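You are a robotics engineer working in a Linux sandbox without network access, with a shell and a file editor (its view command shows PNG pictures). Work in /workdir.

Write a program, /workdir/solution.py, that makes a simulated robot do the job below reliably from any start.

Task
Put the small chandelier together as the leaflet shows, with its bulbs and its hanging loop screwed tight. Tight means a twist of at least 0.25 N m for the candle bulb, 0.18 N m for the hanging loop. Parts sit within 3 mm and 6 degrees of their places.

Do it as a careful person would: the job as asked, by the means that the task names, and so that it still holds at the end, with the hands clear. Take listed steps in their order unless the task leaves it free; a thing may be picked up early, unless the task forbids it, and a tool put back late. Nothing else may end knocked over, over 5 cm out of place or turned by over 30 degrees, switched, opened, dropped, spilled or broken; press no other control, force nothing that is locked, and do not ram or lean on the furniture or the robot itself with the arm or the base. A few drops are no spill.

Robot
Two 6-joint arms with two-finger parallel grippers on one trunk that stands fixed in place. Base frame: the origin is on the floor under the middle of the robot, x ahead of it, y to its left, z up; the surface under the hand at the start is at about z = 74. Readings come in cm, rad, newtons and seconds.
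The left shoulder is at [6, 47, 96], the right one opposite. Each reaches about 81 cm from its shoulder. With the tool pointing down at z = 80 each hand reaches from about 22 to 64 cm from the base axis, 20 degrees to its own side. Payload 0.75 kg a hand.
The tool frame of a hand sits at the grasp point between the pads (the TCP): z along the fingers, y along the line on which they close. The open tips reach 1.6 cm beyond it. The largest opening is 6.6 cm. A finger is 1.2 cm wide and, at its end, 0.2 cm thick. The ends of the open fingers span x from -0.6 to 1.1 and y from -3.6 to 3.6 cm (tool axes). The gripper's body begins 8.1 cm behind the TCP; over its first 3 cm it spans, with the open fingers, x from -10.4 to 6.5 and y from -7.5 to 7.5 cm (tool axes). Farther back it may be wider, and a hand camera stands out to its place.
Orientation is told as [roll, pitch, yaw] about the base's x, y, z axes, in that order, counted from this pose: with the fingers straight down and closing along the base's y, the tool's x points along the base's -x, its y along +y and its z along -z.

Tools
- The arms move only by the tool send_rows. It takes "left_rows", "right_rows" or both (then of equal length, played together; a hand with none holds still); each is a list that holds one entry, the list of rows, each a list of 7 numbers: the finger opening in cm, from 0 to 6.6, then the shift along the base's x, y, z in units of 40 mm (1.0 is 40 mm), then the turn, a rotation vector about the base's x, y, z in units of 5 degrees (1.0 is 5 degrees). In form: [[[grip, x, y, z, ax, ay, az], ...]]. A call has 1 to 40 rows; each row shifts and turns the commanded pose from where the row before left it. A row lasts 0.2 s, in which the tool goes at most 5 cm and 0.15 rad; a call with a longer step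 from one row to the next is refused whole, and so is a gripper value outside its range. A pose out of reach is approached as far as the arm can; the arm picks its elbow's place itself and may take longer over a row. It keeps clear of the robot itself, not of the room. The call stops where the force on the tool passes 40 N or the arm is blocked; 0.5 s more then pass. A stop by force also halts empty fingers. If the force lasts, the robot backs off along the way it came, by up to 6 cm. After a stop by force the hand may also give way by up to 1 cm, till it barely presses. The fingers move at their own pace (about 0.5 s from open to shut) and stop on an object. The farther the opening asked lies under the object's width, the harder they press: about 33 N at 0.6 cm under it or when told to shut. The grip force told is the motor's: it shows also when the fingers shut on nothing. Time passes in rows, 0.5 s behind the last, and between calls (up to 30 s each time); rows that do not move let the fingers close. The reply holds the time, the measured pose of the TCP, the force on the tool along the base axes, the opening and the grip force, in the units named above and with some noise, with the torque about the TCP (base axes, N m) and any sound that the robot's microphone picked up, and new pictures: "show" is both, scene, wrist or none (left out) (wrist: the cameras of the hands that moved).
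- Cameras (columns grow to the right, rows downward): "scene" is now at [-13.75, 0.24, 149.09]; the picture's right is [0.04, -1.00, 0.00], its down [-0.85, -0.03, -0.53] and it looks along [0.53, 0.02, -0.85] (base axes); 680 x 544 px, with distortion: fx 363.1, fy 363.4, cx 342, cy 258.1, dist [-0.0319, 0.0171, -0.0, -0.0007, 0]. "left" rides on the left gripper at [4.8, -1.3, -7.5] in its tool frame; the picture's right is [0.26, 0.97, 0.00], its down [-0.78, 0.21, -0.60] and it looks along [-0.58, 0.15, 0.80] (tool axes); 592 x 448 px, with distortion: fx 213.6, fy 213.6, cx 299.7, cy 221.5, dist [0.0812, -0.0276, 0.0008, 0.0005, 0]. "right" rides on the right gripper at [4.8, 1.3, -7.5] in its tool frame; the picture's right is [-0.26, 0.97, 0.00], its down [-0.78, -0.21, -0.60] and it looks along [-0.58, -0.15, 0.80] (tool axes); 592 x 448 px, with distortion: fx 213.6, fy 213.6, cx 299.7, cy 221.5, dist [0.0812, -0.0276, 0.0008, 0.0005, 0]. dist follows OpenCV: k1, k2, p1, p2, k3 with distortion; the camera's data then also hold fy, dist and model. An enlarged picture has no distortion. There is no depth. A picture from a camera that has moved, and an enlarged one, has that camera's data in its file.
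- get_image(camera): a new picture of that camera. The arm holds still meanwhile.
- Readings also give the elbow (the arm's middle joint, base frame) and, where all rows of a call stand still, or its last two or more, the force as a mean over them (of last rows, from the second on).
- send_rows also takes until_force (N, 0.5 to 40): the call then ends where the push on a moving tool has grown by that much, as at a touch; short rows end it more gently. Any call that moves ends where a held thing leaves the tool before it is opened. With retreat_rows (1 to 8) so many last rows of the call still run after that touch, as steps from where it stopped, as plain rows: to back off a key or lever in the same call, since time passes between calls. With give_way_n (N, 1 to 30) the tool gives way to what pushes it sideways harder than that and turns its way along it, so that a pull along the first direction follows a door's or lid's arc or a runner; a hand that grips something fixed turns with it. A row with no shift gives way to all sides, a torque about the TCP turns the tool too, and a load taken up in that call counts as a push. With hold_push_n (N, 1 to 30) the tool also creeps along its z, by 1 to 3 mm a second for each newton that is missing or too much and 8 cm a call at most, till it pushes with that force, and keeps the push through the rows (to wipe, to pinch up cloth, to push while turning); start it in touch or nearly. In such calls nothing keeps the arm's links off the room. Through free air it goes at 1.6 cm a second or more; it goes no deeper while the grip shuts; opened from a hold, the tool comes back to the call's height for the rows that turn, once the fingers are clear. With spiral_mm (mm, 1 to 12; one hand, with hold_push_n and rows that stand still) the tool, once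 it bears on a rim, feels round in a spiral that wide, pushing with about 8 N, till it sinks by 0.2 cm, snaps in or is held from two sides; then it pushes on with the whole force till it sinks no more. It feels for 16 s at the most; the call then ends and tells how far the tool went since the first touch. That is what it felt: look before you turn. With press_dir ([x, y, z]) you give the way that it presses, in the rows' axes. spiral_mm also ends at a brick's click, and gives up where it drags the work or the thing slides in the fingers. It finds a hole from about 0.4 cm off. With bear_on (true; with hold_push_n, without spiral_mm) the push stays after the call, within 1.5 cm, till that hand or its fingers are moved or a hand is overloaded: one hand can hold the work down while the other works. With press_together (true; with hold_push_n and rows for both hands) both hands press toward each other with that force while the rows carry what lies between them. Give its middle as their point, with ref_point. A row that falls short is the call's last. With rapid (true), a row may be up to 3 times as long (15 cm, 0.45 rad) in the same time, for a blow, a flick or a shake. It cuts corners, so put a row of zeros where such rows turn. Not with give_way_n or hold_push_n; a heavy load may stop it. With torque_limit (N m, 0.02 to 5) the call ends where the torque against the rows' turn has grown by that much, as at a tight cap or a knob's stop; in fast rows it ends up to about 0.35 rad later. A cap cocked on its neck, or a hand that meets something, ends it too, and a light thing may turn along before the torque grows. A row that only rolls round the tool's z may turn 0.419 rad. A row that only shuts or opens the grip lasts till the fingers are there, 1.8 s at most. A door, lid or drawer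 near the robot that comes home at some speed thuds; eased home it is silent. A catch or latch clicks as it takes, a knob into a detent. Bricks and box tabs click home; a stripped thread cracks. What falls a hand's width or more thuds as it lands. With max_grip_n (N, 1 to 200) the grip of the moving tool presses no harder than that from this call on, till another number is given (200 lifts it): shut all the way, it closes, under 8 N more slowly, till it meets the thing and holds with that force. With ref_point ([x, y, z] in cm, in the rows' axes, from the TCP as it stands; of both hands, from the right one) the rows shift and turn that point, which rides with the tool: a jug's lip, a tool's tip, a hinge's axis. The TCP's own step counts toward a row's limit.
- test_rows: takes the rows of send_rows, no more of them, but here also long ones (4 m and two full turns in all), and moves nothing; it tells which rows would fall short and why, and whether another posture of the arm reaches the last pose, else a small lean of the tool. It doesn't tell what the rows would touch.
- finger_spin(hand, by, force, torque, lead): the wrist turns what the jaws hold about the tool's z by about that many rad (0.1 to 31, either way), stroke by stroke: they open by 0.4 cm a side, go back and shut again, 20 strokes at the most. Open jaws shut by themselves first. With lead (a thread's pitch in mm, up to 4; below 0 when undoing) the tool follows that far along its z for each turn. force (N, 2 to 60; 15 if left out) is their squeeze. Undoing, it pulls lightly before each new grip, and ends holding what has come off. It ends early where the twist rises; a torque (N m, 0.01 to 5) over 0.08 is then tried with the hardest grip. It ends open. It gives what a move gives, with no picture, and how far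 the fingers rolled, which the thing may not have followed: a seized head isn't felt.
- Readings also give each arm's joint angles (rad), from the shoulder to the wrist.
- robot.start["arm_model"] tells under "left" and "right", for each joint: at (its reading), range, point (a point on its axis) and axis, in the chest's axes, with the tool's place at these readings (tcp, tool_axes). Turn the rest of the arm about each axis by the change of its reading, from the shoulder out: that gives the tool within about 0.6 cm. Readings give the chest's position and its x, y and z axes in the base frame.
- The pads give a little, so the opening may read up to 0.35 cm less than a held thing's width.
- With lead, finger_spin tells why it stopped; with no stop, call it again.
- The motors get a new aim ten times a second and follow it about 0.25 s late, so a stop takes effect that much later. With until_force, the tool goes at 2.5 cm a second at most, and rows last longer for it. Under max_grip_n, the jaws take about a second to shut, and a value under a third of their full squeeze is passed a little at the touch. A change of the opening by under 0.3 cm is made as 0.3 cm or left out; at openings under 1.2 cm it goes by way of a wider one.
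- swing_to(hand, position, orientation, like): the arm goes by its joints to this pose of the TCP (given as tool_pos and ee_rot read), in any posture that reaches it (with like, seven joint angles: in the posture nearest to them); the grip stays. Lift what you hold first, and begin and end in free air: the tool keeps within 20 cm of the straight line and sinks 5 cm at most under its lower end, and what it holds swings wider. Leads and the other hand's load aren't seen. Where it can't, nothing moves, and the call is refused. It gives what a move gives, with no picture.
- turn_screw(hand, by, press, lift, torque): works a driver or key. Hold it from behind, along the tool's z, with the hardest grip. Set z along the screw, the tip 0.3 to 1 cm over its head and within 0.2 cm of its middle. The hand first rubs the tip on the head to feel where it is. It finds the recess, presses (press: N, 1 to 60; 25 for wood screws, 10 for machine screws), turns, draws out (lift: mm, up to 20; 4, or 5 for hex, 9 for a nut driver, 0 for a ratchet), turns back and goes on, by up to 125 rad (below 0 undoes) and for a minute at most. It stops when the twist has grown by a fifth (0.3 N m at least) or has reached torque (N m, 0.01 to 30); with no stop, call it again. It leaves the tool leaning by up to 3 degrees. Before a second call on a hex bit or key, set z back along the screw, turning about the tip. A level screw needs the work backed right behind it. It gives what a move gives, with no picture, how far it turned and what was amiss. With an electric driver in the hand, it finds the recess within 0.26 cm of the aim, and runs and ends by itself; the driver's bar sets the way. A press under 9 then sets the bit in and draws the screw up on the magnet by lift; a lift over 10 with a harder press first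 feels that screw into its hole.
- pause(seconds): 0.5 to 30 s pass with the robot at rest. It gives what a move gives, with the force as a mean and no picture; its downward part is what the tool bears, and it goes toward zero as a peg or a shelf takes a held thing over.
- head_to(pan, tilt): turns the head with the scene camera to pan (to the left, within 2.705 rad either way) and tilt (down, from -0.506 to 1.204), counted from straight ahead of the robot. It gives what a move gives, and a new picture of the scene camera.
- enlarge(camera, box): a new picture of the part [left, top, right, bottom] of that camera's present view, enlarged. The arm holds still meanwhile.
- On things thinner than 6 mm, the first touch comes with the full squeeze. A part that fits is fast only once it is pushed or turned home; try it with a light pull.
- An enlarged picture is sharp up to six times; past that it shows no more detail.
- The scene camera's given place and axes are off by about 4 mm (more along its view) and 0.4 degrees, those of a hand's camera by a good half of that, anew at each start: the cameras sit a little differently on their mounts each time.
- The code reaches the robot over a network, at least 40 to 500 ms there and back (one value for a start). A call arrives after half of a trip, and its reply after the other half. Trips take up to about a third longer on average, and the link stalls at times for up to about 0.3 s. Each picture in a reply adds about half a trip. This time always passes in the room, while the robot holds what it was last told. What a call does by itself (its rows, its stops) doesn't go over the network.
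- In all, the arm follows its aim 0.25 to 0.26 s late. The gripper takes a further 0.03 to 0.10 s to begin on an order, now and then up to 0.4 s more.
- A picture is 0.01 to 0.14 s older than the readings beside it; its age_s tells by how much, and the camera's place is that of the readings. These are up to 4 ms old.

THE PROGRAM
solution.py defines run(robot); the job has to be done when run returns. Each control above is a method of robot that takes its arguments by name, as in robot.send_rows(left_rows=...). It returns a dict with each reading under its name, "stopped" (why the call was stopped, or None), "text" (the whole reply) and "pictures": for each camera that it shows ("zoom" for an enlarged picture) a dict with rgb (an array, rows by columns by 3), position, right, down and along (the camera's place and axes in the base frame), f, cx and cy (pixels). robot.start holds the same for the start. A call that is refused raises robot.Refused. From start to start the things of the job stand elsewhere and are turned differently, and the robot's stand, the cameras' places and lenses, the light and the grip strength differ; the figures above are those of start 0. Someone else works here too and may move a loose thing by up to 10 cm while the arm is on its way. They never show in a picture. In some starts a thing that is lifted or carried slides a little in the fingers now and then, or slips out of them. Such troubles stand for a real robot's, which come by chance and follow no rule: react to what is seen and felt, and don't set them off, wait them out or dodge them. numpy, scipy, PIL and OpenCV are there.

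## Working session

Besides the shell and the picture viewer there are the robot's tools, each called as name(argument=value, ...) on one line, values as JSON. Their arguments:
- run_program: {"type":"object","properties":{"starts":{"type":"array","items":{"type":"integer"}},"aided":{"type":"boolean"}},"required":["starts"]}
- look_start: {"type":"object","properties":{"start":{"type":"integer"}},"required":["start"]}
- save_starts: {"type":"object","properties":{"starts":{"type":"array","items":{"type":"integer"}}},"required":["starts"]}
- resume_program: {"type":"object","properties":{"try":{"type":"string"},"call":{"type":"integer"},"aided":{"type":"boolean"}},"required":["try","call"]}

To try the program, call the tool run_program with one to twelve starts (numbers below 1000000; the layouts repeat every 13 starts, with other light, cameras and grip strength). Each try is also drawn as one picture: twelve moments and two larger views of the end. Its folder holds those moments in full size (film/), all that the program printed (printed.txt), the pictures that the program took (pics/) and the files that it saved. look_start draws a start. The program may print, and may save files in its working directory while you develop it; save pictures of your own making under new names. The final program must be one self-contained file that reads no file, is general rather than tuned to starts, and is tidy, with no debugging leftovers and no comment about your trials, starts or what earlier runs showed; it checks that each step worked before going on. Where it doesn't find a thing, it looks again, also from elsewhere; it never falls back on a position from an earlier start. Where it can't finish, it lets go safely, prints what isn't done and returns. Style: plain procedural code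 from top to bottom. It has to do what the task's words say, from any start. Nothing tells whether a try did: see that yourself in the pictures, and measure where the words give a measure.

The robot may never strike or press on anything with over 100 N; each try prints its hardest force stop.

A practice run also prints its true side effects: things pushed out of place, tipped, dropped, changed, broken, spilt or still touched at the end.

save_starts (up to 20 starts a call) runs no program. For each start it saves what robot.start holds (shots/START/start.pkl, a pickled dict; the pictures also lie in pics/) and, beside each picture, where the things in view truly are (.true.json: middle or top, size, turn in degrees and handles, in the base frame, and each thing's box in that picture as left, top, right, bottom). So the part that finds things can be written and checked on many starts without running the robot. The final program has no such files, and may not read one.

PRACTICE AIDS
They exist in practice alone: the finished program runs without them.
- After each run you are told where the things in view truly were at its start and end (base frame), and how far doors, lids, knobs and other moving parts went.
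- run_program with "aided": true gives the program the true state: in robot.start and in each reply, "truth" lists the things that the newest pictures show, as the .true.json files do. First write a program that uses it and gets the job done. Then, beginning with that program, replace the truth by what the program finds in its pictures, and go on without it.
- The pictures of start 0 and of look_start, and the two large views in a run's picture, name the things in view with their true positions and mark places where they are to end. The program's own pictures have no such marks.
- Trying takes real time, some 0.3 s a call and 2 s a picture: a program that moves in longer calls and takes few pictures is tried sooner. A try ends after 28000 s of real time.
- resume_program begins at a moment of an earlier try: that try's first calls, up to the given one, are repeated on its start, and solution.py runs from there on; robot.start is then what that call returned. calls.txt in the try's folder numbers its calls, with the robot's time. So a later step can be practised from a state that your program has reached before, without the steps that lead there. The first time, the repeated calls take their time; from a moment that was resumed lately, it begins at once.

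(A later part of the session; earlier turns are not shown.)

```bash
cd /workdir && cat src/i_move.py
```

```text
# ---------------------------------------------------------------- moving a hand

def checked(reply):
    if reply["stopped"]:
        raise Trouble(reply["stopped"])


def travel(arm, T, pace=3.5):
    """Take the tool to T by a clear way."""
    arm["drift"] = np.zeros(6)
    goal = joints_to(arm, T)
    way = route(arm, arm["q"], goal, max(arm["width"], arm["grip"]), surroundings(arm), load_of(arm))
    if way is None or not within_range(goal, -0.08):
        raise Trouble("found no clear way for the %s arm" % arm["hand"])
    if arm["adrift"]:
        swing(arm, arm["aim"])
    checked(drive(arm, way, pace))


def glide(arm, T, pace=1.2, free=True):
    """Move the tool straight to T."""
    step = gap(arm["T"], T)
    count = int(norm(step[:3]) / 1.5 + norm(step[3:]) / 0.15) + 1
    way = np.array([joints_to(arm, arm["T"] @ nudge(step * k / count)) for k in range(count + 1)])
    if np.abs(np.diff(way, axis=0)).max() > 1.2:
        raise Trouble("the %s wrist would flip" % arm["hand"])
    checked(drive(arm, way[1:], pace, free))


def creep(arm, T):
    """One cautious step of feedback toward T; a joint that has to turn back first takes up most of its play."""
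    miss, (middle, play) = joints_to(arm, T) - arm["q"], lag_band(arm, arm["q"])
    sense, lag = np.sign(miss), joints_for(arm["hand"], arm["aim"]) - arm["q"] - middle
    push = np.maximum(sense * lag + np.maximum(0.7 * np.abs(miss), 0.1 * play), 0.6 * play + np.abs(miss))
    lag = np.where(np.abs(miss) * LEVERS > 0.03, sense * push, lag)
    lag = np.clip(lag, -play - 1.0 / LEVERS, play + 1.0 / LEVERS)
    checked(send(arm, [chain(arm["hand"], arm["q"] + middle + lag)[0]]))


def settle(arm, T, tolerance, pace=0.5):
    """Glide to T and creep on until the tool is within the tolerance."""
    glide(arm, T, pace)
    for _ in range(7):
        if norm((arm["T"] - T)[:3, 3] * [1, 1, 0.5]) < tolerance:
            break
        creep(arm, T)
    trace("settled", None, _, (arm["T"] - T)[:3, 3]) if _ > 3 else 0
    if norm((arm["T"] - T)[:3, 3]) > 0.6:
        raise Trouble("the %s hand is held up" % arm["hand"])


def pressing(arm):
    """By how many cm the aim lies lower than it would need to for sinking freely."""
    middle, play = lag_band(arm, arm["q"])
    slack = np.clip(joints_for(arm["hand"], arm["aim"]) - arm["q"], middle - play, middle + play)
    return (chain(arm["hand"], arm["q"] + slack)[0] - arm["aim"])[2, 3]


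def park(arm):
    goal = joints_for(arm["hand"], PARKED[arm["hand"]])
    if travel_length(arm["q"], goal) > 6:
        travel(arm, pose_at(arm, goal), 4.5)
        swing(arm, arm["aim"])


def set_grip(arm, width, force=200):
    arm["grip"] = width
    send(arm, [arm["aim"]], max_grip_n=force)


def relax(arm):
    send(arm, [at_ease(arm)])


def roll(arm, angle, step, **options):
    """Turn the last joint alone, by step rad a row."""
    count = int(abs(angle) / step) + 1
    row = np.r_[arm["grip"], 0, 0, 0, arm["aim"][:3, 2] * angle / (5 * DEG) / count].tolist()
    return play_rows(arm, [row] * count, arm["aim"] @ pose(R=rz(angle)), **options)


def twist_in(arm, reply):
    """The torque against turning the tool forward."""
    return -arm["aim"][:3, 2] @ reply[arm["hand"] + "_wrist_torque"]


# ---------------------------------------------------------------- keeping track of things

def reparent(thing, parent):
    thing.update(T=(pose() if parent is None else inverse(where(parent))) @ where(thing), parent=parent, level=False)


def forget(thing):
    THINGS[:] = [other for other in THINGS if other is not thing]


def is_seen(thing, share=0.55):
    return thing["sighted"] >= 15 and thing["found"] >= share * thing["sighted"]


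def observe(arm, views, loose):
    """Locate the hand and the loose things in the views, and learn from it about the arm."""
    arm["drift"] = np.zeros(6)
    arm["T"], arm["spread"] = pose_at(arm, arm["q"]), spread(0.25, 0.6)
    free = [arm] + loose + [view["eye"] for view in views[1:]]
    priors = [n["T"] for n in free]
    fixed = [thing for thing in landmarks() if not among(arm, lineage(thing))]
    search(arm, views[:1], fixed, everything(), 1000)
    for thing in loose:
        search(thing, views, family_of(thing), everything(), 1500)
    fit(free, views, landmarks(), everything(), priors, (5, 3, 2))
    for thing, prior in zip(loose, priors[1:]):
        if not is_seen(thing, 0.75 if thing["kind"] == "frame" else 0.88):
            scatter = np.random.default_rng(0).normal(size=(7, 6)) * np.linspace(0, 1.5, 7)[:, None]
            refit(thing, views, [prior @ nudge(thing["spread"] @ d) for d in scatter])
            fit(free, views, landmarks(), everything(), priors, (3, 2))
    counts, seen = [dict(found=thing["found"], sighted=thing["sighted"]) for thing in landmarks()], arm["T"]
    if all(q is None or travel_length(q, arm["q"]) > 10 for q, _, _ in arm["sightings"]):
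        add_sighting(arm, arm["q"], views[0], fixed, everything())
        learn_errors(arm)
    model = pose_at(arm, arm["q"])
    arm["T"], arm["drift"] = seen, np.r_[seen[:3, 3] - model[:3, 3], turn_vector(seen[:3, :3] @ model[:3, :3].T)]
    for thing, count in zip(landmarks(), counts):
        thing.update(count)
        if thing["parent"] is None and thing["sighted"] > 30 and not is_seen(thing, 0.25) and not among(thing, loose):
            thing["doubts"] = thing.get("doubts", 0) + 1
            STATE["stale"] |= thing["doubts"] < 3
            trace("DOUBT", None, thing["kind"], middle_of(thing), count)
    trace("obs", views, *[x for n, P in zip([arm] + loose, priors) for x in (n.get("kind", "")[:2], gap(P, n["T"]))], ["%d/%d" % (t["found"], t["sighted"]) for t in loose])


def play_in_jaws(thing, scale=1.0):
    """The uncertainty of a pinched part's pose: it slides and tips between the pads."""
    pads = inverse(thing["T"]) @ pose((0, 0, 0.5))
    R, p = pads[:3, :3], pads[:3, 3]
    return np.block([[R, np.cross(p, R.T).T], [0 * R, R]]) @ spread([0.3, 0.1, 0.3], [3, 6, 3]) * scale


def look_at_load(arm, thing, also=()):
    """Locate the held part in the jaws, searching widely if it has slid. Tells whether it was seen."""
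    views, before = [hand_view(arm), close_view(middle_of(thing))], thing["T"]
    thing["spread"] = play_in_jaws(thing)
    observe(arm, views, [thing, *also])
    if not is_seen(thing, 0.7):
        thing["spread"] = play_in_jaws(thing, 2.5)
        tips = [turned(angle * DEG) for turned in (ry, rz) for angle in (-60, -40, -20, 0, 20, 40, 60)]
        refit(thing, views, [pose((0, 0, 0.5), R) @ pose((0, 0, -0.5)) @ before for R in tips])
        thing["spread"] = play_in_jaws(thing)
        observe(arm, views, [thing, *also])
    if not is_seen(thing):
        thing["T"] = before
    return is_seen(thing)


def resting(kind, T):
    """The pose in which a part comes to rest when it is let go on the table at T."""
    near = min(RESTS[kind] + TUMBLED[kind],
               key=lambda U: abs(np.arccos(0.9999 * U[2, 2]) - np.arccos(0.9999 * T[2, 2])))
    axis = 0 if abs(near[2, 2]) > 0.99 else 2
    near = pose(R=rz(heading(T[:3, axis]) - heading(near[:3, axis]))) @ near
    return shifted(near, (apply(T, MIDDLES[kind] * axis / 2) - apply(near, MIDDLES[kind] * axis / 2)) * [1, 1, 0])


def stand_at(frame, T, wide):
    frame.update(on_table("frame", pose((T[0, 3], T[1, 3], TABLE), rz(heading(T[:3, 0]))), wide))


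def locate_frame(frame, view):
    """Follow the frame, with all that is on it, to where the view shows it."""
    others = [n for n in everything() if not among(frame, lineage(n))]
    refit(frame, [view], [found["T"] @ A for found in find(view, "frame", 1, others) for A in ARMS])
    stand_at(frame, frame["T"], 0.15)


def missing_kinds():
    return [kind for kind, count in COUNTS.items() if len(things_of(kind)) < count]


def find_missing(view):
    """Look for what is missing: in the places that a part may have dropped into, on the table and on other things."""
    for slot in STATE["slots"]:
        if slot.get("begun") and part_in(slot) is None and slot["kind"] in missing_kinds():
            thing = node(slot["T"], spread(0.1, [2, 2, 0.1]), things_of("frame")[0], SHAPES[slot["kind"]],
                         kind=slot["kind"], slot=slot)
            fit([thing], [view], [thing], everything() + [thing], reaches=(4, 2))
            if is_seen(thing, 0.7) and sits_well(thing, slot):
                THINGS.append(thing)
    for kind in missing_kinds():
        lying = RESTS[kind] + TUMBLED.get(kind, [])
        for rests, least in ((lying, 0.62), (PERCHES.get(kind), 0.6), (lying, 0.45)):
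            THINGS.extend(find(view, kind, COUNTS[kind] - len(things_of(kind)), everything(), rests, least))


def is_gone(thing, view):
    """Whether the view clearly does not show the thing where it is thought to be."""
    before, thing["spread"] = thing["T"], spread(0.15, 2)
    fit([thing], [view], [thing], everything(), reaches=(4, 2))
    thing["T"] = before
    if thing.get("level"):
        thing["spread"] = on_table(thing["kind"], before)["spread"]
    return thing["sighted"] >= 15 and not is_seen(thing)


def look_closely(thing):
    """Tell which way up a part lies, from a hand's camera close to it and the head's together."""
    T = pose(middle_of(thing))
    stances = [pose(R=ry(np.pi + lean * DEG)) @ pose((0, 0, -9)) for lean in (0, 25, -25, -45, -60)]
    holds = [(best_hold(arm, thing["kind"], T, stance, surroundings(arm), 0), arm)
             for arm in ARM.values() if not held_by(arm) for stance in stances]
    if any(hold for hold, _ in holds):
        _, stance, arm = max([(*hold, arm) for hold, arm in holds if hold], key=lambda entry: entry[0])
        arm["grip"] = opening_for(thing["kind"], stance)
        travel(arm, T @ stance)
        view = hand_view(arm)
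        observe(arm, [view], [thing])
        stand = node(arm["T"], shape=arm["shape"])
        view.update(eye=node(where(arm["eye"])), own=[stand])
        park(arm)
        settle_pose(thing, [view, close_view(T[:3, 3])], fallen=True)
        trace("closely", None, thing["kind"], middle_of(thing), thing["T"][2, 2])


def refresh():
    """With the arms parked, find again whatever is not where it was thought to be; if need be, from the hands."""
    view, known = overview(), list(THINGS)
    for frame in things_of("frame"):
        locate_frame(frame, view)
    for thing in landmarks():
        if (thing["kind"] != "frame" and (thing["parent"] is None or ("slot" in thing and is_slack(thing)))
                and is_gone(thing, view)):
            trace("lost", None, thing["kind"], middle_of(thing), thing["found"], thing["sighted"])
            forget(thing)
    find_missing(view)
    for thing in [thing for thing in THINGS if "slot" in thing and is_gone(thing, view)]:
        trace("unseen", None, thing["kind"], middle_of(thing), thing["found"], thing["sighted"])
        for fallen in find(view, thing["kind"], 1, everything(), RESTS[thing["kind"]] + TUMBLED[thing["kind"]], 0.55):
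            forget(thing)
            THINGS.append(fallen)
    trace("refreshed", [view], missing_kinds())
    for hand, arm in ARM.items():
        for q in SURVEY_JOINTS * [-SIDE[hand], 1, 1, -SIDE[hand], 1, -SIDE[hand]]:
            if missing_kinds():
                travel(arm, pose_at(arm, q))
                view = hand_view(arm)
                observe(arm, [view], [])
                find_missing(view)
        park(arm)
    for thing in loose_parts():
        if not among(thing, known):
            look_closely(thing)
    STATE["stale"] = False


# ---------------------------------------------------------------- handling the parts

def approach(arm, thing, grasp, loose):
    """Bring the open jaws round a thing, after a look from close by that it is still there."""
    park(ARM[OTHER[arm["hand"]]])
    planned, arm["grip"] = where(thing) @ grasp, opening_for(thing["kind"], grasp)
    travel(arm, stand_off(planned))
    observe(arm, [hand_view(arm)], loose)
    if not is_seen(thing, 0.75) or not thing.get("level"):
        views = [hand_view(arm), close_view(planned[:3, 3])]
        if thing["parent"] is None:
            settle_pose(thing, views)
        observe(arm, views, loose)
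    moved = gap(planned, where(thing) @ grasp)
    if STATE["stale"] or not is_seen(thing) or norm(moved[:3]) > 1.2 or norm(moved[3:]) > 20 * DEG:
        raise Trouble("the %s or a thing near it is not where it was" % thing["kind"])
    settle(arm, stand_off(where(thing) @ grasp, 3.4 if thing["kind"] == "shade" else 2.2), 0.18, pace=1.0)
    settle(arm, where(thing) @ grasp, 0.12)


def pinch(arm, kind):
    """Shut the jaws and check that they hold such a thing."""
    opening, width = arm["grip"], PINCH[kind][2]
    set_grip(arm, 0, SQUEEZE.get(kind, 200))
    trace("pinched", None, kind, arm["width"]) if not width - 0.4 < arm["width"] < width else 0
    if not 0.3 * width < arm["width"] < opening - 0.4:
        set_grip(arm, opening)
        raise Trouble("the jaws missed the " + kind)


def let_go(arm, thing, opening):
    """Open the jaws without a jerk and raise the hand."""
    relax(arm)
    if thing["parent"] is arm:
        reparent(thing, None)
    set_grip(arm, opening)
    glide(arm, stand_off(arm["T"], 0.8), 0.4)
    glide(arm, stand_off(arm["T"], STAND_OFF - 0.8))


def true_hold(arm, thing, place, there):
    """The grasp as it truly is, spun to suit the place; None where the part lies too badly in the jaws for it."""
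    grasp = inverse(thing["T"])
    M = there[:3, :3] @ grasp[:3, :3].T
    spun = pose(R=rz(np.arctan2(M[1, 0] - M[0, 1], M[0, 0] + M[1, 1]))) @ grasp
    off, tool = gap(there, spun), place["T"] @ spun
    reached = all(within_range(joints_to(arm, shifted(tool, h * UP)), -0.02) for h in (0, place.get("rise", LIFT)))
    if reached and norm(off[:3]) < 0.6 and norm(off[3:]) < 5 * DEG:
        return spun
    hold = best_hold(arm, thing["kind"], place["T"], grasp, surroundings(arm), place.get("rise", LIFT))
    return hold[1] if hold else None


def set_down(arm, thing, place, there):
    """Set the held part on the table, let go and check that it stays."""
    kind = thing["kind"]
    travel(arm, shifted(place["T"] @ there, (LIFT + 0.5) * UP))
    hold = true_hold(arm, thing, place, there) if look_at_load(arm, thing) else None
    if STATE["stale"]:
        raise Trouble("something has been moved")
    tool = place["T"] @ (there if hold is None else hold)
    tool = shifted(tool, (TABLE - apply(tool @ thing["T"], SKINS[kind])[:, 2].min()) * UP)
    if norm(gap(arm["T"], tool)[3:]) > 15 * DEG:
        travel(arm, shifted(tool, LIFT * UP))
    glide(arm, shifted(tool, 0.6 * UP), 0.6)
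    glide(arm, shifted(tool, -0.15 * UP), 0.3, free=False)
    let_go(arm, thing, min(OPEN, max(arm["width"], PINCH[kind][2]) + 1.3))
    thing.update(on_table(kind, resting(kind, thing["T"]), 0.7))
    views = [hand_view(arm), close_view(middle_of(thing))]
    observe(arm, views, [thing])
    if not is_seen(thing, 0.8):
        settle_pose(thing, views)
        observe(arm, views, [thing])
    if not is_seen(thing, 0.65):
        raise Trouble("the %s did not stay where it was set down" % kind)


def off_slot(thing, slot):
    """How far a part's foot is from its place, along the frame's axes, and by how much it leans."""
    D = inverse(things_of("frame")[0]["T"] @ slot["T"]) @ where(thing)
    return D[:3, 3], np.arccos(min(D[2, 2], 1))


def sits_well(thing, slot):
    offset, lean = off_slot(thing, slot)
    if is_slack(thing):
        return norm(offset * [1, 1, 0.7]) < 0.33 and lean < 12 * DEG
    return norm(offset * [1, 1, 0.7]) < 0.25 + 0.02 * STATE["troubles"] and lean < 5.5 * DEG


def mount(arm, thing, place, there):
    """Thread the held part onto its peg, lower it, let go and check that it sits."""
    frame, slot, kind = things_of("frame")[0], place["slot"], thing["kind"]
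    if kind == "loop":
        there = there @ pose(R=rz(0.1 - ROLL_END - joints_to(arm, place["T"] @ there)[5]))
    travel(arm, shifted(place["T"] @ there, place["rise"] * UP))

    def above(height):
        return frame["T"] @ slot["T"] @ pose((0, 0, height)) @ there

    def look():
        stand_at(frame, frame["T"], 0.15)
        hold = (true_hold(arm, thing, place, there)
                if look_at_load(arm, thing, [frame]) and is_seen(frame, 0.5) else None)
        if hold is None:
            raise Trouble("the %s cannot be lined up with its place" % kind)
        return hold

    slot["begun"], there = True, look()
    if norm(gap(arm["T"], above(0))[3:]) > 15 * DEG:
        travel(arm, above(place["rise"]))
        there = look()
    settle(arm, above(slot["clear"] + 0.7), 0.2)
    if slot["clear"] > slot["entry"]:
        glide(arm, above(slot["entry"] + 0.7), 0.6, free=False)
    for _ in range(4):
        there = look()
        if enter(arm, thing, slot, above):
            break
        glide(arm, above(slot["entry"] + 1.2), 0.5, free=False)
        glide(arm, above(slot["entry"] + 0.7), 0.5)
    else:
        raise Trouble("the %s does not go on" % kind)
    lower(arm, thing, slot, above)
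    if kind == "loop":
        thing["slot"] = slot
        return turn_in(arm, thing, slot)
    let_go(arm, thing, opening_for(kind, there))
    offset = off_slot(thing, slot)[0]
    lean = 3 if is_slack(thing) or offset[2] > 0.5 else 0.5
    thing.update(T=frame["T"] @ slot["T"] @ pose(offset * [0.5, 0.5, offset[2] > 0.5]),
                 spread=spread([0.1, 0.1, 0.15 + abs(offset[2])], [lean, lean, 0.1]))
    observe(arm, [hand_view(arm), close_view(middle_of(thing))], [thing, frame])
    trace("RESULT", None, kind, off_slot(thing, slot)[0], off_slot(thing, slot)[1] / DEG)
    if not is_seen(thing, 0.5) or not sits_well(thing, slot):
        raise Trouble("the %s does not sit in its place" % kind)
    reparent(thing, frame)
    thing["slot"] = slot


def enter(arm, thing, slot, above):
    """Creep down onto the peg, feeling round in small circles once the part bears on it. Tells whether it went on."""
    borne = 0
    for _ in range(40):
        offset = off_slot(thing, slot)[0]
        trace("  in", None, _, offset - slot["entry"] * UP, pressing(arm)) if borne or offset[2] < slot["entry"] - 0.28 else 0
        if offset[2] < slot["entry"] - 0.28:
            return True
        borne += pressing(arm) > 0.5
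        if borne > 16:
            break
        aside = 0.018 * borne * rz(0.7 * borne)[:, 0]
        lined_up = norm(offset[:2]) < 0.07 or offset[2] > slot["entry"] + 0.35
        down = 0.0 if pressing(arm) > 0.9 else 0.15 if lined_up or offset[2] < slot["entry"] else 0.04
        creep(arm, shifted(above(offset[2] - down), aside))
    return False


def lower(arm, thing, slot, above):
    """Bring the part down its peg, centring it on the last stretch, until it bears on its seat."""
    if slot["entry"] > 2:
        glide(arm, above(1.0 if thing["kind"] == "sleeve" else 0.2), 0.5, free=False)
    for _ in range(18):
        offset = off_slot(thing, slot)[0]
        if pressing(arm) > (0.35 if offset[2] < 0.35 else 0.9):
            break
        creep(arm, above(offset[2] - (0.2 if norm(offset[:2]) < 0.12 or offset[2] < 0.1 else 0.06)))
    trace("down", None, _, *off_slot(thing, slot), pressing(arm))


def carry(move):
    """Pick a part up and take it to its place on the frame or to a stop on the table."""
    thing, arm, grasp, place = move["thing"], move["arm"], move["grasp"], move["place"]
    trace("CARRY", None, thing["kind"], arm["hand"], middle_of(thing), "->", place["T"][:3, 3], "lean", np.arctan2(grasp[2, 0], -grasp[2, 2]) / DEG, grasp[2, 1])
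    approach(arm, thing, grasp, [thing])
    pinch(arm, thing["kind"])
    thing["came_from"] = (dict(T=where(thing)), grasp)
    reparent(thing, arm)
    thing["T"] = shifted(thing["T"], -apply(thing["T"], (0, 0, PINCH[thing["kind"]][0])) * [0, 1, 0])
    glide(arm, shifted(arm["T"], rise_for(thing) * UP), 0.8)
    (mount if "slot" in place else set_down)(arm, thing, place, move["there"])


def drag(move):
    """Draw the frame along by a socket."""
    frame, arm, tools = move["thing"], move["arm"], move["tools"]
    trace("DRAG", None, arm["hand"], tools[0][:3, 3], tools[-1][:3, 3], flat(move["place"]["T"]))
    approach(arm, frame, move["grasp"], [frame])
    pinch(arm, "frame")
    learnt = dict(lag=arm["lag"], rub=arm["rub"])
    try:
        for A, B in zip(tools, tools[1:] + tools[-1:]):
            count = int(norm(gap(A, B)[:3]) / 1.6) + 1
            for k in range(1, count + 1):
                glide(arm, A @ nudge(gap(A, B) * k / count), 0.6)
    finally:
        arm.update(learnt)
    stand_at(frame, move["place"]["T"], 0.7)
    let_go(arm, frame, opening_for("frame", move["grasp"]))
    observe(arm, [hand_view(arm), close_view(middle_of(frame), 22)], [frame])
    stand_at(frame, frame["T"], 0.15)
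    if not is_seen(frame, 0.6):
        raise Trouble("the frame did not follow")


# ---------------------------------------------------------------- screwing

ROLL_END, SCREW_OPENING = 2.8, 4.8


def from_above(arm, thing, slot):
    """The tool's pose round a part on its thread, rolled as far back as the wrist and the loop's ring allow."""
    T = things_of("frame")[0]["T"] @ slot["T"]
    D = inverse(T) @ where(thing)
    tool = T @ pose((0, 0, D[2, 3]), rz(heading(D[:3, 0]))) @ grasp_pose(THREADS[thing["kind"]]["handle"], 0)
    back = joints_to(arm, tool)[5] + ROLL_END
    return tool @ pose(R=rz(-back + (back % np.pi if thing["kind"] == "loop" else 0)))


def stroke(arm, free_run, wanted):
    """Turn the pinched part as far as the wrist goes, slowly once its free run is over. Tells if it got tight."""
    brisk_until, twist, feeling = min(arm["q"][5] + free_run, ROLL_END), 0.0, 0
    for _ in range(25):
        if feeling > 0 or twist > 0.12:
            reply = roll(arm, np.clip((wanted - twist) / 3, 0.015, 0.05), 0.03, max_grip_n=200)
        elif arm["q"][5] < brisk_until - 0.3:
            reply = roll(arm, brisk_until - arm["q"][5], 0.2, torque_limit=0.15)
        else:
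            reply = roll(arm, ROLL_END - arm["q"][5], 0.07, torque_limit=0.12)
        twist, feeling = twist_in(arm, reply) - arm["idle"], 4 if reply["stopped"] else feeling - 1
        if twist > wanted:
            twist = np.mean([twist_in(arm, call("pause", seconds=0.5)) for _ in range(2)]) - arm["idle"]
        trace("  rolled", None, arm["q"][5], twist, arm["width"]) if twist > 0.1 else 0
        if twist > wanted or arm["q"][5] > ROLL_END - 0.2:
            break
    return twist > wanted


def turn_in(arm, thing, slot):
    """Screw a part in stroke by stroke, beginning with the jaws round it, until it is down and tight."""
    frame, kind = things_of("frame")[0], thing["kind"]
    thread = THREADS[kind]
    for _ in range(18):
        if thing["parent"] is not arm:
            pinch(arm, thread["handle"])
            glide(arm, shifted(arm["T"], -0.4 * UP), free=False)
        before, start = inverse(frame["T"] @ slot["T"]) @ where(thing), arm["q"][5]
        tight = stroke(arm, (thread["length"] + before[2, 3]) / thread["lead"] - 3, thread["twist"] + 0.09)
        turned = arm["q"][5] - start
        depth = min(-before[2, 3] + thread["lead"] * turned, thread["length"])
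        thing.update(parent=frame, T=slot["T"] @ pose((0, 0, -depth), rz(heading(before[:3, 0]) - turned)),
                     spread=spread([0.03, 0.03, 0.2], [1, 1, 15 if kind == "loop" else 0.1]))
        relax(arm)
        set_grip(arm, SCREW_OPENING)
        stand_at(frame, frame["T"], 0.3)
        observe(arm, [hand_view(arm), close_view(middle_of(thing), 12)], [frame, thing])
        depth = -off_slot(thing, slot)[0][2]
        trace("STROKE", None, kind, turned, depth, tight, arm["idle"])
        if not is_seen(thing, 0.5):
            raise Trouble("the %s has come off its thread" % kind)
        if tight and depth > thread["length"] - 0.25:
            thing["tight"] = True
            return glide(arm, stand_off(arm["T"]), free=False)
        tool = from_above(arm, thing, slot)
        reply = roll(arm, joints_to(arm, tool)[5] - arm["q"][5], 0.4)
        checked(reply)
        arm["idle"] = max(0.035, 0.7 * arm["idle"] - 0.3 * twist_in(arm, reply))
        settle(arm, tool, 0.1)
    raise Trouble("the %s does not get tight" % kind)


def screw_home(slot):
    """Take hold of a part that stands loose on its thread and screw it in."""
    frame, thing = things_of("frame")[0], part_in(slot)
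    arm = min(ARM.values(), key=lambda arm: norm(middle_of(thing) - shoulder(arm["hand"])))
    thing["spread"] = spread([0.1, 0.1, 0.3], [3, 3, 10 if thing["kind"] == "loop" else 0.1])
    approach(arm, thing, inverse(where(thing)) @ from_above(arm, thing, slot), [frame, thing])
    turn_in(arm, thing, slot)
```

```bash
cd /workdir && cat src/h_slots.py src/j_job.py src/k_run.py
```

```text
# ---------------------------------------------------------------- the places on the frame

HOVER = 2.0
ORDER = ("sleeve", "collar", "loop", "cup", "bulb", "shade")
# Each thread's length, its advance for each rad, the twist (N m) that counts as tight and the hold for turning it.
THREADS = {"bulb": dict(length=0.9, lead=0.04, twist=0.25, handle="bulb"),
           "loop": dict(length=0.6, lead=0.021, twist=0.18, handle="ring")}
SQUEEZE = {"bulb": 25, "shade": 25}


def make_slots():
    """The places in the leaflet's order: where a part is let go, and how far above that it enters and is clear."""
    def slot(kind, T, height, entry, clear=0.0):
        return dict(kind=kind, T=T @ pose((0, 0, height)), entry=entry, clear=max(entry, clear))

    return ([slot("sleeve", pose(), SEAT, ROD_TOP - SEAT), slot("collar", pose(), SEAT + 8, ROD_TOP - SEAT - 8),
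             slot("loop", pose(), ROD_TOP - 0.6, 0.6)]
            + [slot("cup", S, SEAT, SOCKET_TOP - SEAT) for S in SOCKETS]
            + [slot("bulb", S, SOCKET_TOP - 0.48, 0.48) for S in SOCKETS]
            + [slot("shade", S, SEAT + 0.43, 1.25, 9.7) for S in SOCKETS])


def slots_for(kind):
    return [slot for slot in STATE["slots"] if slot["kind"] == kind]


def part_in(slot):
    return next((thing for thing in THINGS if thing.get("slot") is slot), None)


def is_slack(thing):
    return thing["kind"] in THREADS and not thing.get("tight")


def undone():
    return [slot for slot in STATE["slots"] if part_in(slot) is None or is_slack(part_in(slot))]


def loose_parts():
    return [thing for thing in THINGS if thing["kind"] in TUMBLED and thing.get("slot") is None]


def held_by(arm):
    return next((thing for thing in THINGS if thing["parent"] is arm), None)


# ---------------------------------------------------------------- choosing the next move

def plan_aside(thing, keep_free, skip):
    """A carry that takes a part to an open spot, upright if that can be done."""
    places = [place for place in free_places(thing, keep_free) if place["T"][2, 2] > 0.95 or where(thing)[2, 2] < 0.85]
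    standing = [place for place in places if place["T"][2, 2] > 0.95]
    return (plan_carry(thing, standing, (), skip) or plan_carry(thing, places, (), skip)
            or plan_rough(thing, places, skip))


def unblocked(planner, keep_free=(), depth=2):
    """The planner's move, or else one that takes a loose part out of its way."""
    move = planner([])
    if move or not depth:
        return move
    move = planner(loose_parts())
    if move is None:
        return None
    arm, opening = move["arm"], opening_for(move["thing"]["kind"], move["grasp"])
    joints = [joints_to(arm, T) for tool in move["tools"] for T in (tool, stand_off(tool))]
    in_way = [thing for thing in loose_parts() for world in [cKDTree(apply(where(thing), SKINS[thing["kind"]]))]
              if thing is not move["thing"] and min(clearance(arm, q, opening, world) for q in joints) <= 0.1]
    ground = np.vstack([apply(pose_at(arm, q), skin(arm_shape(arm["hand"], q, opening)[:-1], 3))[:, :2]
                        for q in joints])
    return first_aside(in_way, [*keep_free, ground], depth - 1) if in_way else move


def first_aside(things, keep_free, depth=2):
    """A move toward setting one of the things aside, the highest first."""
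    moves = (unblocked(partial(plan_aside, thing, keep_free), keep_free, depth)
             for thing in sorted(things, key=lambda t: -middle_of(t)[2]))
    return next((move for move in moves if move), None)


def next_for_frame(frame):
    """A move toward the frame standing where the arms can work on it: clear its way, or draw it along."""
    free_sockets = [k for k, slot in enumerate(slots_for("bulb")) if part_in(slot) is None]
    for (k, goal), swept, in_way in ways_to_stand(frame, free_sockets)[:10] if free_sockets else []:
        if plan_drag(frame, k, goal, loose_parts()):
            move = first_aside(in_way, [swept]) if in_way else unblocked(partial(plan_drag, frame, k, goal), [swept])
            if move:
                return move
    return None


def next_for_hemmed_in(frame):
    """A move that fetches a part to which the growing chandelier would bar the way."""
    ghosts = [node(slot["T"], None, frame, kind=slot["kind"]) for slot in undone()]
    parts, hemmed_in = loose_parts(), []
    for part in parts:
        earlier = [apply(where(g), SKINS[g["kind"]])
                   for g in ghosts if ORDER.index(g["kind"]) <= ORDER.index(part["kind"])]
        worlds = [(arm, cKDTree(np.vstack([surroundings(arm, parts).data] + earlier))) for arm in ARM.values()]
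        if not any(best_pick(arm, part, grasp, world) for arm, world in worlds for grasp in grasps_for(part)):
            hemmed_in.append(part)
    return first_aside(hemmed_in, [middle_of(part)[None, :2] for part in hemmed_in])


def next_for_slots(frame, slots):
    """A move toward filling one of the slots, first the one farthest from the side on which their parts lie."""
    parts = [thing for thing in loose_parts() if thing["kind"] == slots[0]["kind"]]
    if not parts:
        return None
    side = shoulder("left" if np.mean([middle_of(part)[1] for part in parts]) > 0 else "right")
    slot = max(slots, key=lambda slot: norm((frame["T"] @ slot["T"])[:3, 3] - side))
    goal = dict(T=frame["T"] @ slot["T"], rise=slot["clear"] + HOVER, slot=slot)

    def cheapest(skip):
        for by_stops in (False, True):
            moves = [plan_carry(part, [goal], free_places(part) if by_stops else (), skip) for part in parts]
            if any(moves):
                return min(filter(None, moves), key=lambda move: move["cost"])
        return None

    return unblocked(cheapest) or first_aside(parts, [middle_of(part)[None, :2] for part in parts])


def next_step():
    """Do the next thing that the job needs."""
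    if not things_of("frame"):
        raise Trouble("the frame is not in sight")
    frame, due = things_of("frame")[0], undone()
    started = [slot for slot in due if part_in(slot)]
    move = (next_for_frame(frame)
            if out_of_reach(*flat(frame["T"])) > (1.2 if len(due) == len(STATE["slots"]) else 2.5) else None)
    if started and not move:
        screw_home(started[0])
        return
    if not move and len(due) == len(STATE["slots"]):
        move = next_for_hemmed_in(frame)
    move = move or next_for_slots(frame, [slot for slot in due if slot["kind"] == due[0]["kind"]])
    if move is None:
        raise Trouble("found no way to get a %s to its place" % due[0]["kind"])
    STATE["tried"].append(manner(move["thing"]["kind"], move["arm"]["hand"], move["grasp"]))
    (drag if move["thing"] is frame else carry)(move)


# ---------------------------------------------------------------- the job

MAX_STEPS, MAX_TROUBLES = 100, 9


def withdraw(arm):
    """Let go of anything that is not being carried, rise until the hand is clear and park."""
    if arm["grip"] == 0:
        relax(arm)
        set_grip(arm, 0, 25)
        if held_by(arm) and arm["width"] < 0.25:
            forget(held_by(arm))
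        if held_by(arm) and "slot" in held_by(arm):
            reparent(held_by(arm), things_of("frame")[0])
        if not held_by(arm):
            set_grip(arm, min(OPEN, arm["width"] + 1.5))
    for _ in range(6):
        higher = raised(arm, arm["q"], 2.5)
        if higher is None or clearance(arm, arm["q"], arm["width"], surroundings(arm), load_of(arm)) > 1.0:
            break
        drive(arm, [higher], 0.8, free=False)
    park(arm)


def recover():
    """Clear the hands away, look over the table and set down what is still held."""
    for arm in sorted(ARM.values(), key=lambda arm: abs(arm["T"][1, 3])):
        withdraw(arm)
    refresh()
    for arm in filter(held_by, ARM.values()):
        thing, world = held_by(arm), surroundings(arm)
        holds = [(best_hold(arm, thing["kind"], place["T"], inverse(thing["T"]), world), place)
                 for place in free_places(thing)]
        rated = [(hold[0], place, hold[1]) for hold, place in holds if hold]
        set_down(arm, thing, *max(rated, key=lambda entry: entry[0], default=(0, *thing["came_from"]))[1:])


def work():
    """Go on step by step, with a fresh look after any trouble and at the end, for as long as the job gets on."""
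    fewest = len(undone())
    for _ in range(MAX_STEPS):
        checkpoint()
        try:
            if STATE["stale"] or not undone():
                recover()
            if not undone():
                break
            next_step()
        except Trouble as trouble:
            print("Trouble:", trouble)
            STATE.update(troubles=STATE["troubles"] + 1, stale=True)
        if len(undone()) < fewest:
            fewest = len(undone())
            STATE.update(troubles=0, tried=[])
        if STATE["troubles"] > MAX_TROUBLES:
            break


def leave_off():
    """Set down what is still held and take the hands away."""
    for _ in range(3):
        try:
            if any(held_by(arm) for arm in ARM.values()):
                recover()
            for arm in ARM.values():
                withdraw(arm)
            break
        except Trouble as trouble:
            print("Trouble:", trouble)


def run(robot):
    try:
        wake(robot)
        survey()
        STATE["stale"] = bool(missing_kinds())
        work()
    except Trouble as trouble:
        print("Trouble:", trouble)
    leave_off()
    print("Not done: " + ", ".join(slot["kind"] for slot in undone()) if undone() else "The chandelier is together.")
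```

```bash
cd /workdir && du -sh runs/033_* && ls -la runs/033_start2 | head -20 && ls runs/033_start2/pics 2>&1 | head -3; cat tmp/flipx.py; cat tools/dev.py; cat tools/build.py; cat tmp/lk.py; git status --short | head; git log --oneline | head -5
```

```text
7.5M	runs/033_start0
6.3M	runs/033_start1
5.8M	runs/033_start104
40M	runs/033_start107
7.0M	runs/033_start108
5.8M	runs/033_start194
5.1M	runs/033_start2
23M	runs/033_start5008
total 5156
drwxr-xr-x  2 agent agent    4096 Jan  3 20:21 .
drwxr-xr-x 98 agent agent    4096 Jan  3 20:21 ..
-rw-r--r--  1 agent agent    5426 Jan  1  1970 calls.txt
-rw-r--r--  1 agent agent   76995 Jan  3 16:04 ck0095.pkl
-rw-r--r--  1 agent agent   77545 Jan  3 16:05 ck0101.pkl
-rw-r--r--  1 agent agent   79610 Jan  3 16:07 ck0167.pkl
-rw-r--r--  1 agent agent   81009 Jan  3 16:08 ck0199.pkl
-rw-r--r--  1 agent agent   81988 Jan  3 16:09 ck0218.pkl
-rw-r--r--  1 agent agent   83117 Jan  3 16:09 ck0253.pkl
-rw-r--r--  1 agent agent   83118 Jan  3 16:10 ck0258.pkl
-rw-r--r--  1 agent agent 1316176 Jan  1  1970 film.png
-rw-r--r--  1 agent agent  438854 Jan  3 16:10 log.pkl
-rw-r--r--  1 agent agent     515 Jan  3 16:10 printed.txt
-rw-r--r--  1 agent agent  109249 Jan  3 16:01 solution.py
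-rw-r--r--  1 agent agent    4658 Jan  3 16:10 trace.txt
-rw-r--r--  1 agent agent  157332 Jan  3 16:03 v0029.jpg
-rw-r--r--  1 agent agent   34133 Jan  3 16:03 v0031.jpg
-rw-r--r--  1 agent agent   46783 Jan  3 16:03 v0036.jpg
-rw-r--r--  1 agent agent   32605 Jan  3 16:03 v0041.jpg
ls: cannot access 'runs/033_start2/pics': No such file or directory

def flip(thing):
    kind=thing['kind']
    for _ in range(5):
        if not among(thing,THINGS): thing=min(things_of(kind),key=lambda t:norm(middle_of(t)-middle_of(thing)))
        if where(thing)[2,2]<-.9: return thing
        spots=[p['T'][:3,3]*[1,1,0] for p in free_places(thing) if p['T'][2,2]>.95]
        edge=[T for T in TUMBLED[kind] if abs(T[2,2])<.1][0]
        stops=[dict(T=shifted(pose(R=rz(a))@edge,s)) for s in spots for a in np.arange(8)*np.pi/4]
        move=unblocked(partial(plan_carry,thing,[dict(T=shifted(TUMBLED[kind][0],s)) for s in spots],stops))
        if move is None: print('no flip plan',kind); return thing
        try: carry(move)
        except Trouble as e: print('flip trouble',e); STATE['stale']=True; recover()
    return thing
_lc=look_closely
def look_closely(thing):
    a=(middle_of(thing),thing['T'][2,2]); _lc(thing)
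    print('LOOK',thing['kind'],a[0].round(1),'%.1f'%a[1],'->',middle_of(thing).round(1),'%.1f'%thing['T'][2,2])
def run(robot):
    wake(robot); survey(); STATE['stale']=False
    STATE['slots']=[s for s in STATE['slots'] if s['kind'] in('sleeve','collar','cup')][:3]
    for t in things_of('collar')+things_of('cup')[:1]+things_of('shade')[:1]: forget(t)
    recover(); print('flipping')
    done=[flip(things_of('collar')[0]),flip(min(things_of('cup'),key=lambda t:norm(middle_of(t)-shoulder('left'))))]
    for t in done: print('flipped',t['kind'],middle_of(t).round(1),'%.1f'%where(t)[2,2]); forget(t)
    recover()
    for t in things_of('cup'):
        if where(t)[2,2]>.9 and any(where(o)[2,2]<.9 for o in things_of('cup')): t['spare']=True
    global next_for_slots,loose_parts
    _n,_l=next_for_slots,loose_parts
    def next_for_slots(frame,slots):
        global loose_parts
        first=[True]
        def loose_parts():
            if first: first.pop(); return [t for t in _l() if not t.get('spare')]
            return _l()
        try: return _n(frame,slots)
        finally: loose_parts=_l
    work(); leave_off(); print('undone',[s['kind'] for s in undone()])
import json,glob,pickle,sys,time
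from PIL import Image
np.set_printoptions(precision=2,suppress=True,linewidth=200)
def load_pic(path):
    p=json.load(open(path[:-4]+'.json')); p['rgb']=np.array(Image.open(path).convert('RGB')); return p
def cam_pose(p):
    R=np.array([p['right'],p['down'],p['along']]).T
    u,_,v=np.linalg.svd(R)
    return pose(p['position'],u@v)
def overlay(view,things,hiding,text=''):
    im=view['rgb'].copy(); sol=solids_of(hiding)
    for t in things:
        p,d=expected_edges(view,t,sol)
        for u in project(view,apply(where(t),p)): cv2.circle(im,(int(u[0]*16),int(u[1]*16)),12,(255,0,0),-1,cv2.LINE_AA,4)
    cv2.putText(im,text,(4,16),0,0.55,(0,0,255),2)
    return im
def sheet(ims,cols,path,sc=1):
    h=max(i.shape[0] for i in ims); w=max(i.shape[1] for i in ims)
    M=np.zeros((h*((len(ims)+cols-1)//cols),w*cols,3),np.uint8)
    for k,i in enumerate(ims): M[k//cols*h:k//cols*h+i.shape[0],k%cols*w:k%cols*w+i.shape[1]]=i
    if sc!=1: M=cv2.resize(M,None,fx=sc,fy=sc,interpolation=cv2.INTER_AREA)
    Image.fromarray(M).save(path)
def load_ck(run,n):
    S,A,T,_=pickle.load(open(glob.glob('/workdir/runs/%s*/ck%04d.pkl'%(run,n))[0],'rb')); STATE.update(dict(dict(troubles=0,tried=[]),**S)); ARM.update(A); THINGS[:]=T
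def trace(*a): pass
def replay(run,n,hand):
    """views taken just before call n (hand view, maybe zoom), with the arm set to the readings then"""
    d=glob.glob('/workdir/runs/%s*'%run)[0]; L=pickle.load(open(d+'/log.pkl','rb')); pics=sorted(glob.glob(d+'/pics/*.png'),key=lambda p:int(p.split('/')[-1].split('_')[0]))
    shots=[i+1 for i,e in enumerate(L) if e and e[0] in('get_image','enlarge','head_to')]; m=dict(zip(shots[::-1],pics[::-1]))
    k=n
    while k in m: k-=1
    note(L[k-1][2]); arm=ARM[hand]
    return arm,[make_view(load_pic(m[i]),arm['eye'] if L[i-1][1]['camera']!='scene' else node(STATE['head']['T'],spread(.1,.08))) for i in range(k+1,n+1)]
def fmt(x): return '[%.2f %.2f %.2f|%.1f %.1f %.1f]'%(*x[:3],*(x[3:]/DEG))
def last_ck(run): load_ck(run,int(sorted(glob.glob('/workdir/runs/%s*/ck*'%run))[-1][-8:-4]))
class Done(Exception): pass
class Fake:
    """lenient replay of a logged run from call n on; moves are not matched one to one"""
    Refused=Done
    def __init__(s,run,n):
        d=glob.glob('/workdir/runs/%s*'%run)[0]; s.L=pickle.load(open(d+'/log.pkl','rb')); s.n=n
        pics=sorted(glob.glob(d+'/pics/*.png'),key=lambda p:int(p.split('/')[-1].split('_')[0]))
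        s.m=dict(zip([i for i,e in enumerate(s.L) if e and e[0] in('get_image','enlarge','head_to')][::-1],pics[::-1]))
        load_ck(run,n); STATE['robot']=s; s.last=next(e[2] for e in s.L[n-1::-1] if 'left_tool_pos' in e[2])
    def move(s,**k):
        if 'max_grip_n' in k:
            j=s.n
            while j not in s.m and 'max_grip_n' not in s.L[j][1]: j+=1
            if j not in s.m: s.n=j
        if s.n not in s.m and ('max_grip_n' in k or 'max_grip_n' not in s.L[s.n][1]): s.last=s.L[s.n][2]; s.n+=1
        return s.last
    send_rows=swing_to=pause=move
    def get_image(s,camera,box=None):
        while s.n not in s.m: s.last=s.L[s.n][2]; s.n+=1; note(s.last)
        if s.L[s.n][1]['camera']!=camera:
            if camera=='scene': raise Trouble('REPLAY no zoom here')
            s.n+=1; return s.get_image(camera)
        s.n+=1; return dict(pictures={'zoom' if box else camera:load_pic(s.m[s.n-1])},stopped=None)
    enlarge=get_image
def steps(run,pat):
    import re
    return [(int(l.split()[0][1:]),l.split()[2:4]) for l in open(glob.glob('/workdir/runs/%s*'%run)[0]+'/trace.txt') if re.search(pat,l)]
def runs(*pats): return [d.split('/')[-1] for p in pats for d in sorted(glob.glob('/workdir/runs/%s*'%p))]
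import sys,glob,base64,zlib
s=''.join(open(f).read() for f in sorted(glob.glob('/workdir/src/[a-z]_*.py')))+open('/workdir/tools/logcall.py').read()
for f in sys.argv[1:]:
    s+='\nCK=%r\n'%base64.b64encode(zlib.compress(open(f,'rb').read())).decode() if f.endswith('.pkl') else open(f).read()
s+='''
_run=run
def run(robot):
    try: _run(robot)
    finally: checkpoint(); dump()
'''
compile(s,'solution.py','exec'); open('/workdir/solution.py','w').write(s); print(len(s))
exec(open('tools/env.py').read())
def picmap(run):
    d=glob.glob('/workdir/runs/%s'%run)[0]; L=pickle.load(open(d+'/log.pkl','rb')); pics=sorted(glob.glob(d+'/pics/*.png'),key=lambda p:int(p.split('/')[-1].split('_')[0]))
    shots=[i+1 for i,e in enumerate(L) if e and e[0] in('get_image','enlarge','head_to')]; return L,dict(zip(shots[::-1],pics[::-1]))
if __name__=='__main__':
    ims=[]
    for run,n in(('033_start2',39),('033_start107',58),('033_start107',112)):
        L,m=picmap(run); h=max(k for k in m if k<n)
        ims+=[np.array(Image.open(glob.glob('runs/%s/v%04d.jpg'%(run,h))[0])),load_pic(m[n])['rgb']]
    sheet(ims[::2]+ims[1::2],3,'tmp/m.png',.75)bash: git: command not found
bash: git: command not found
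```

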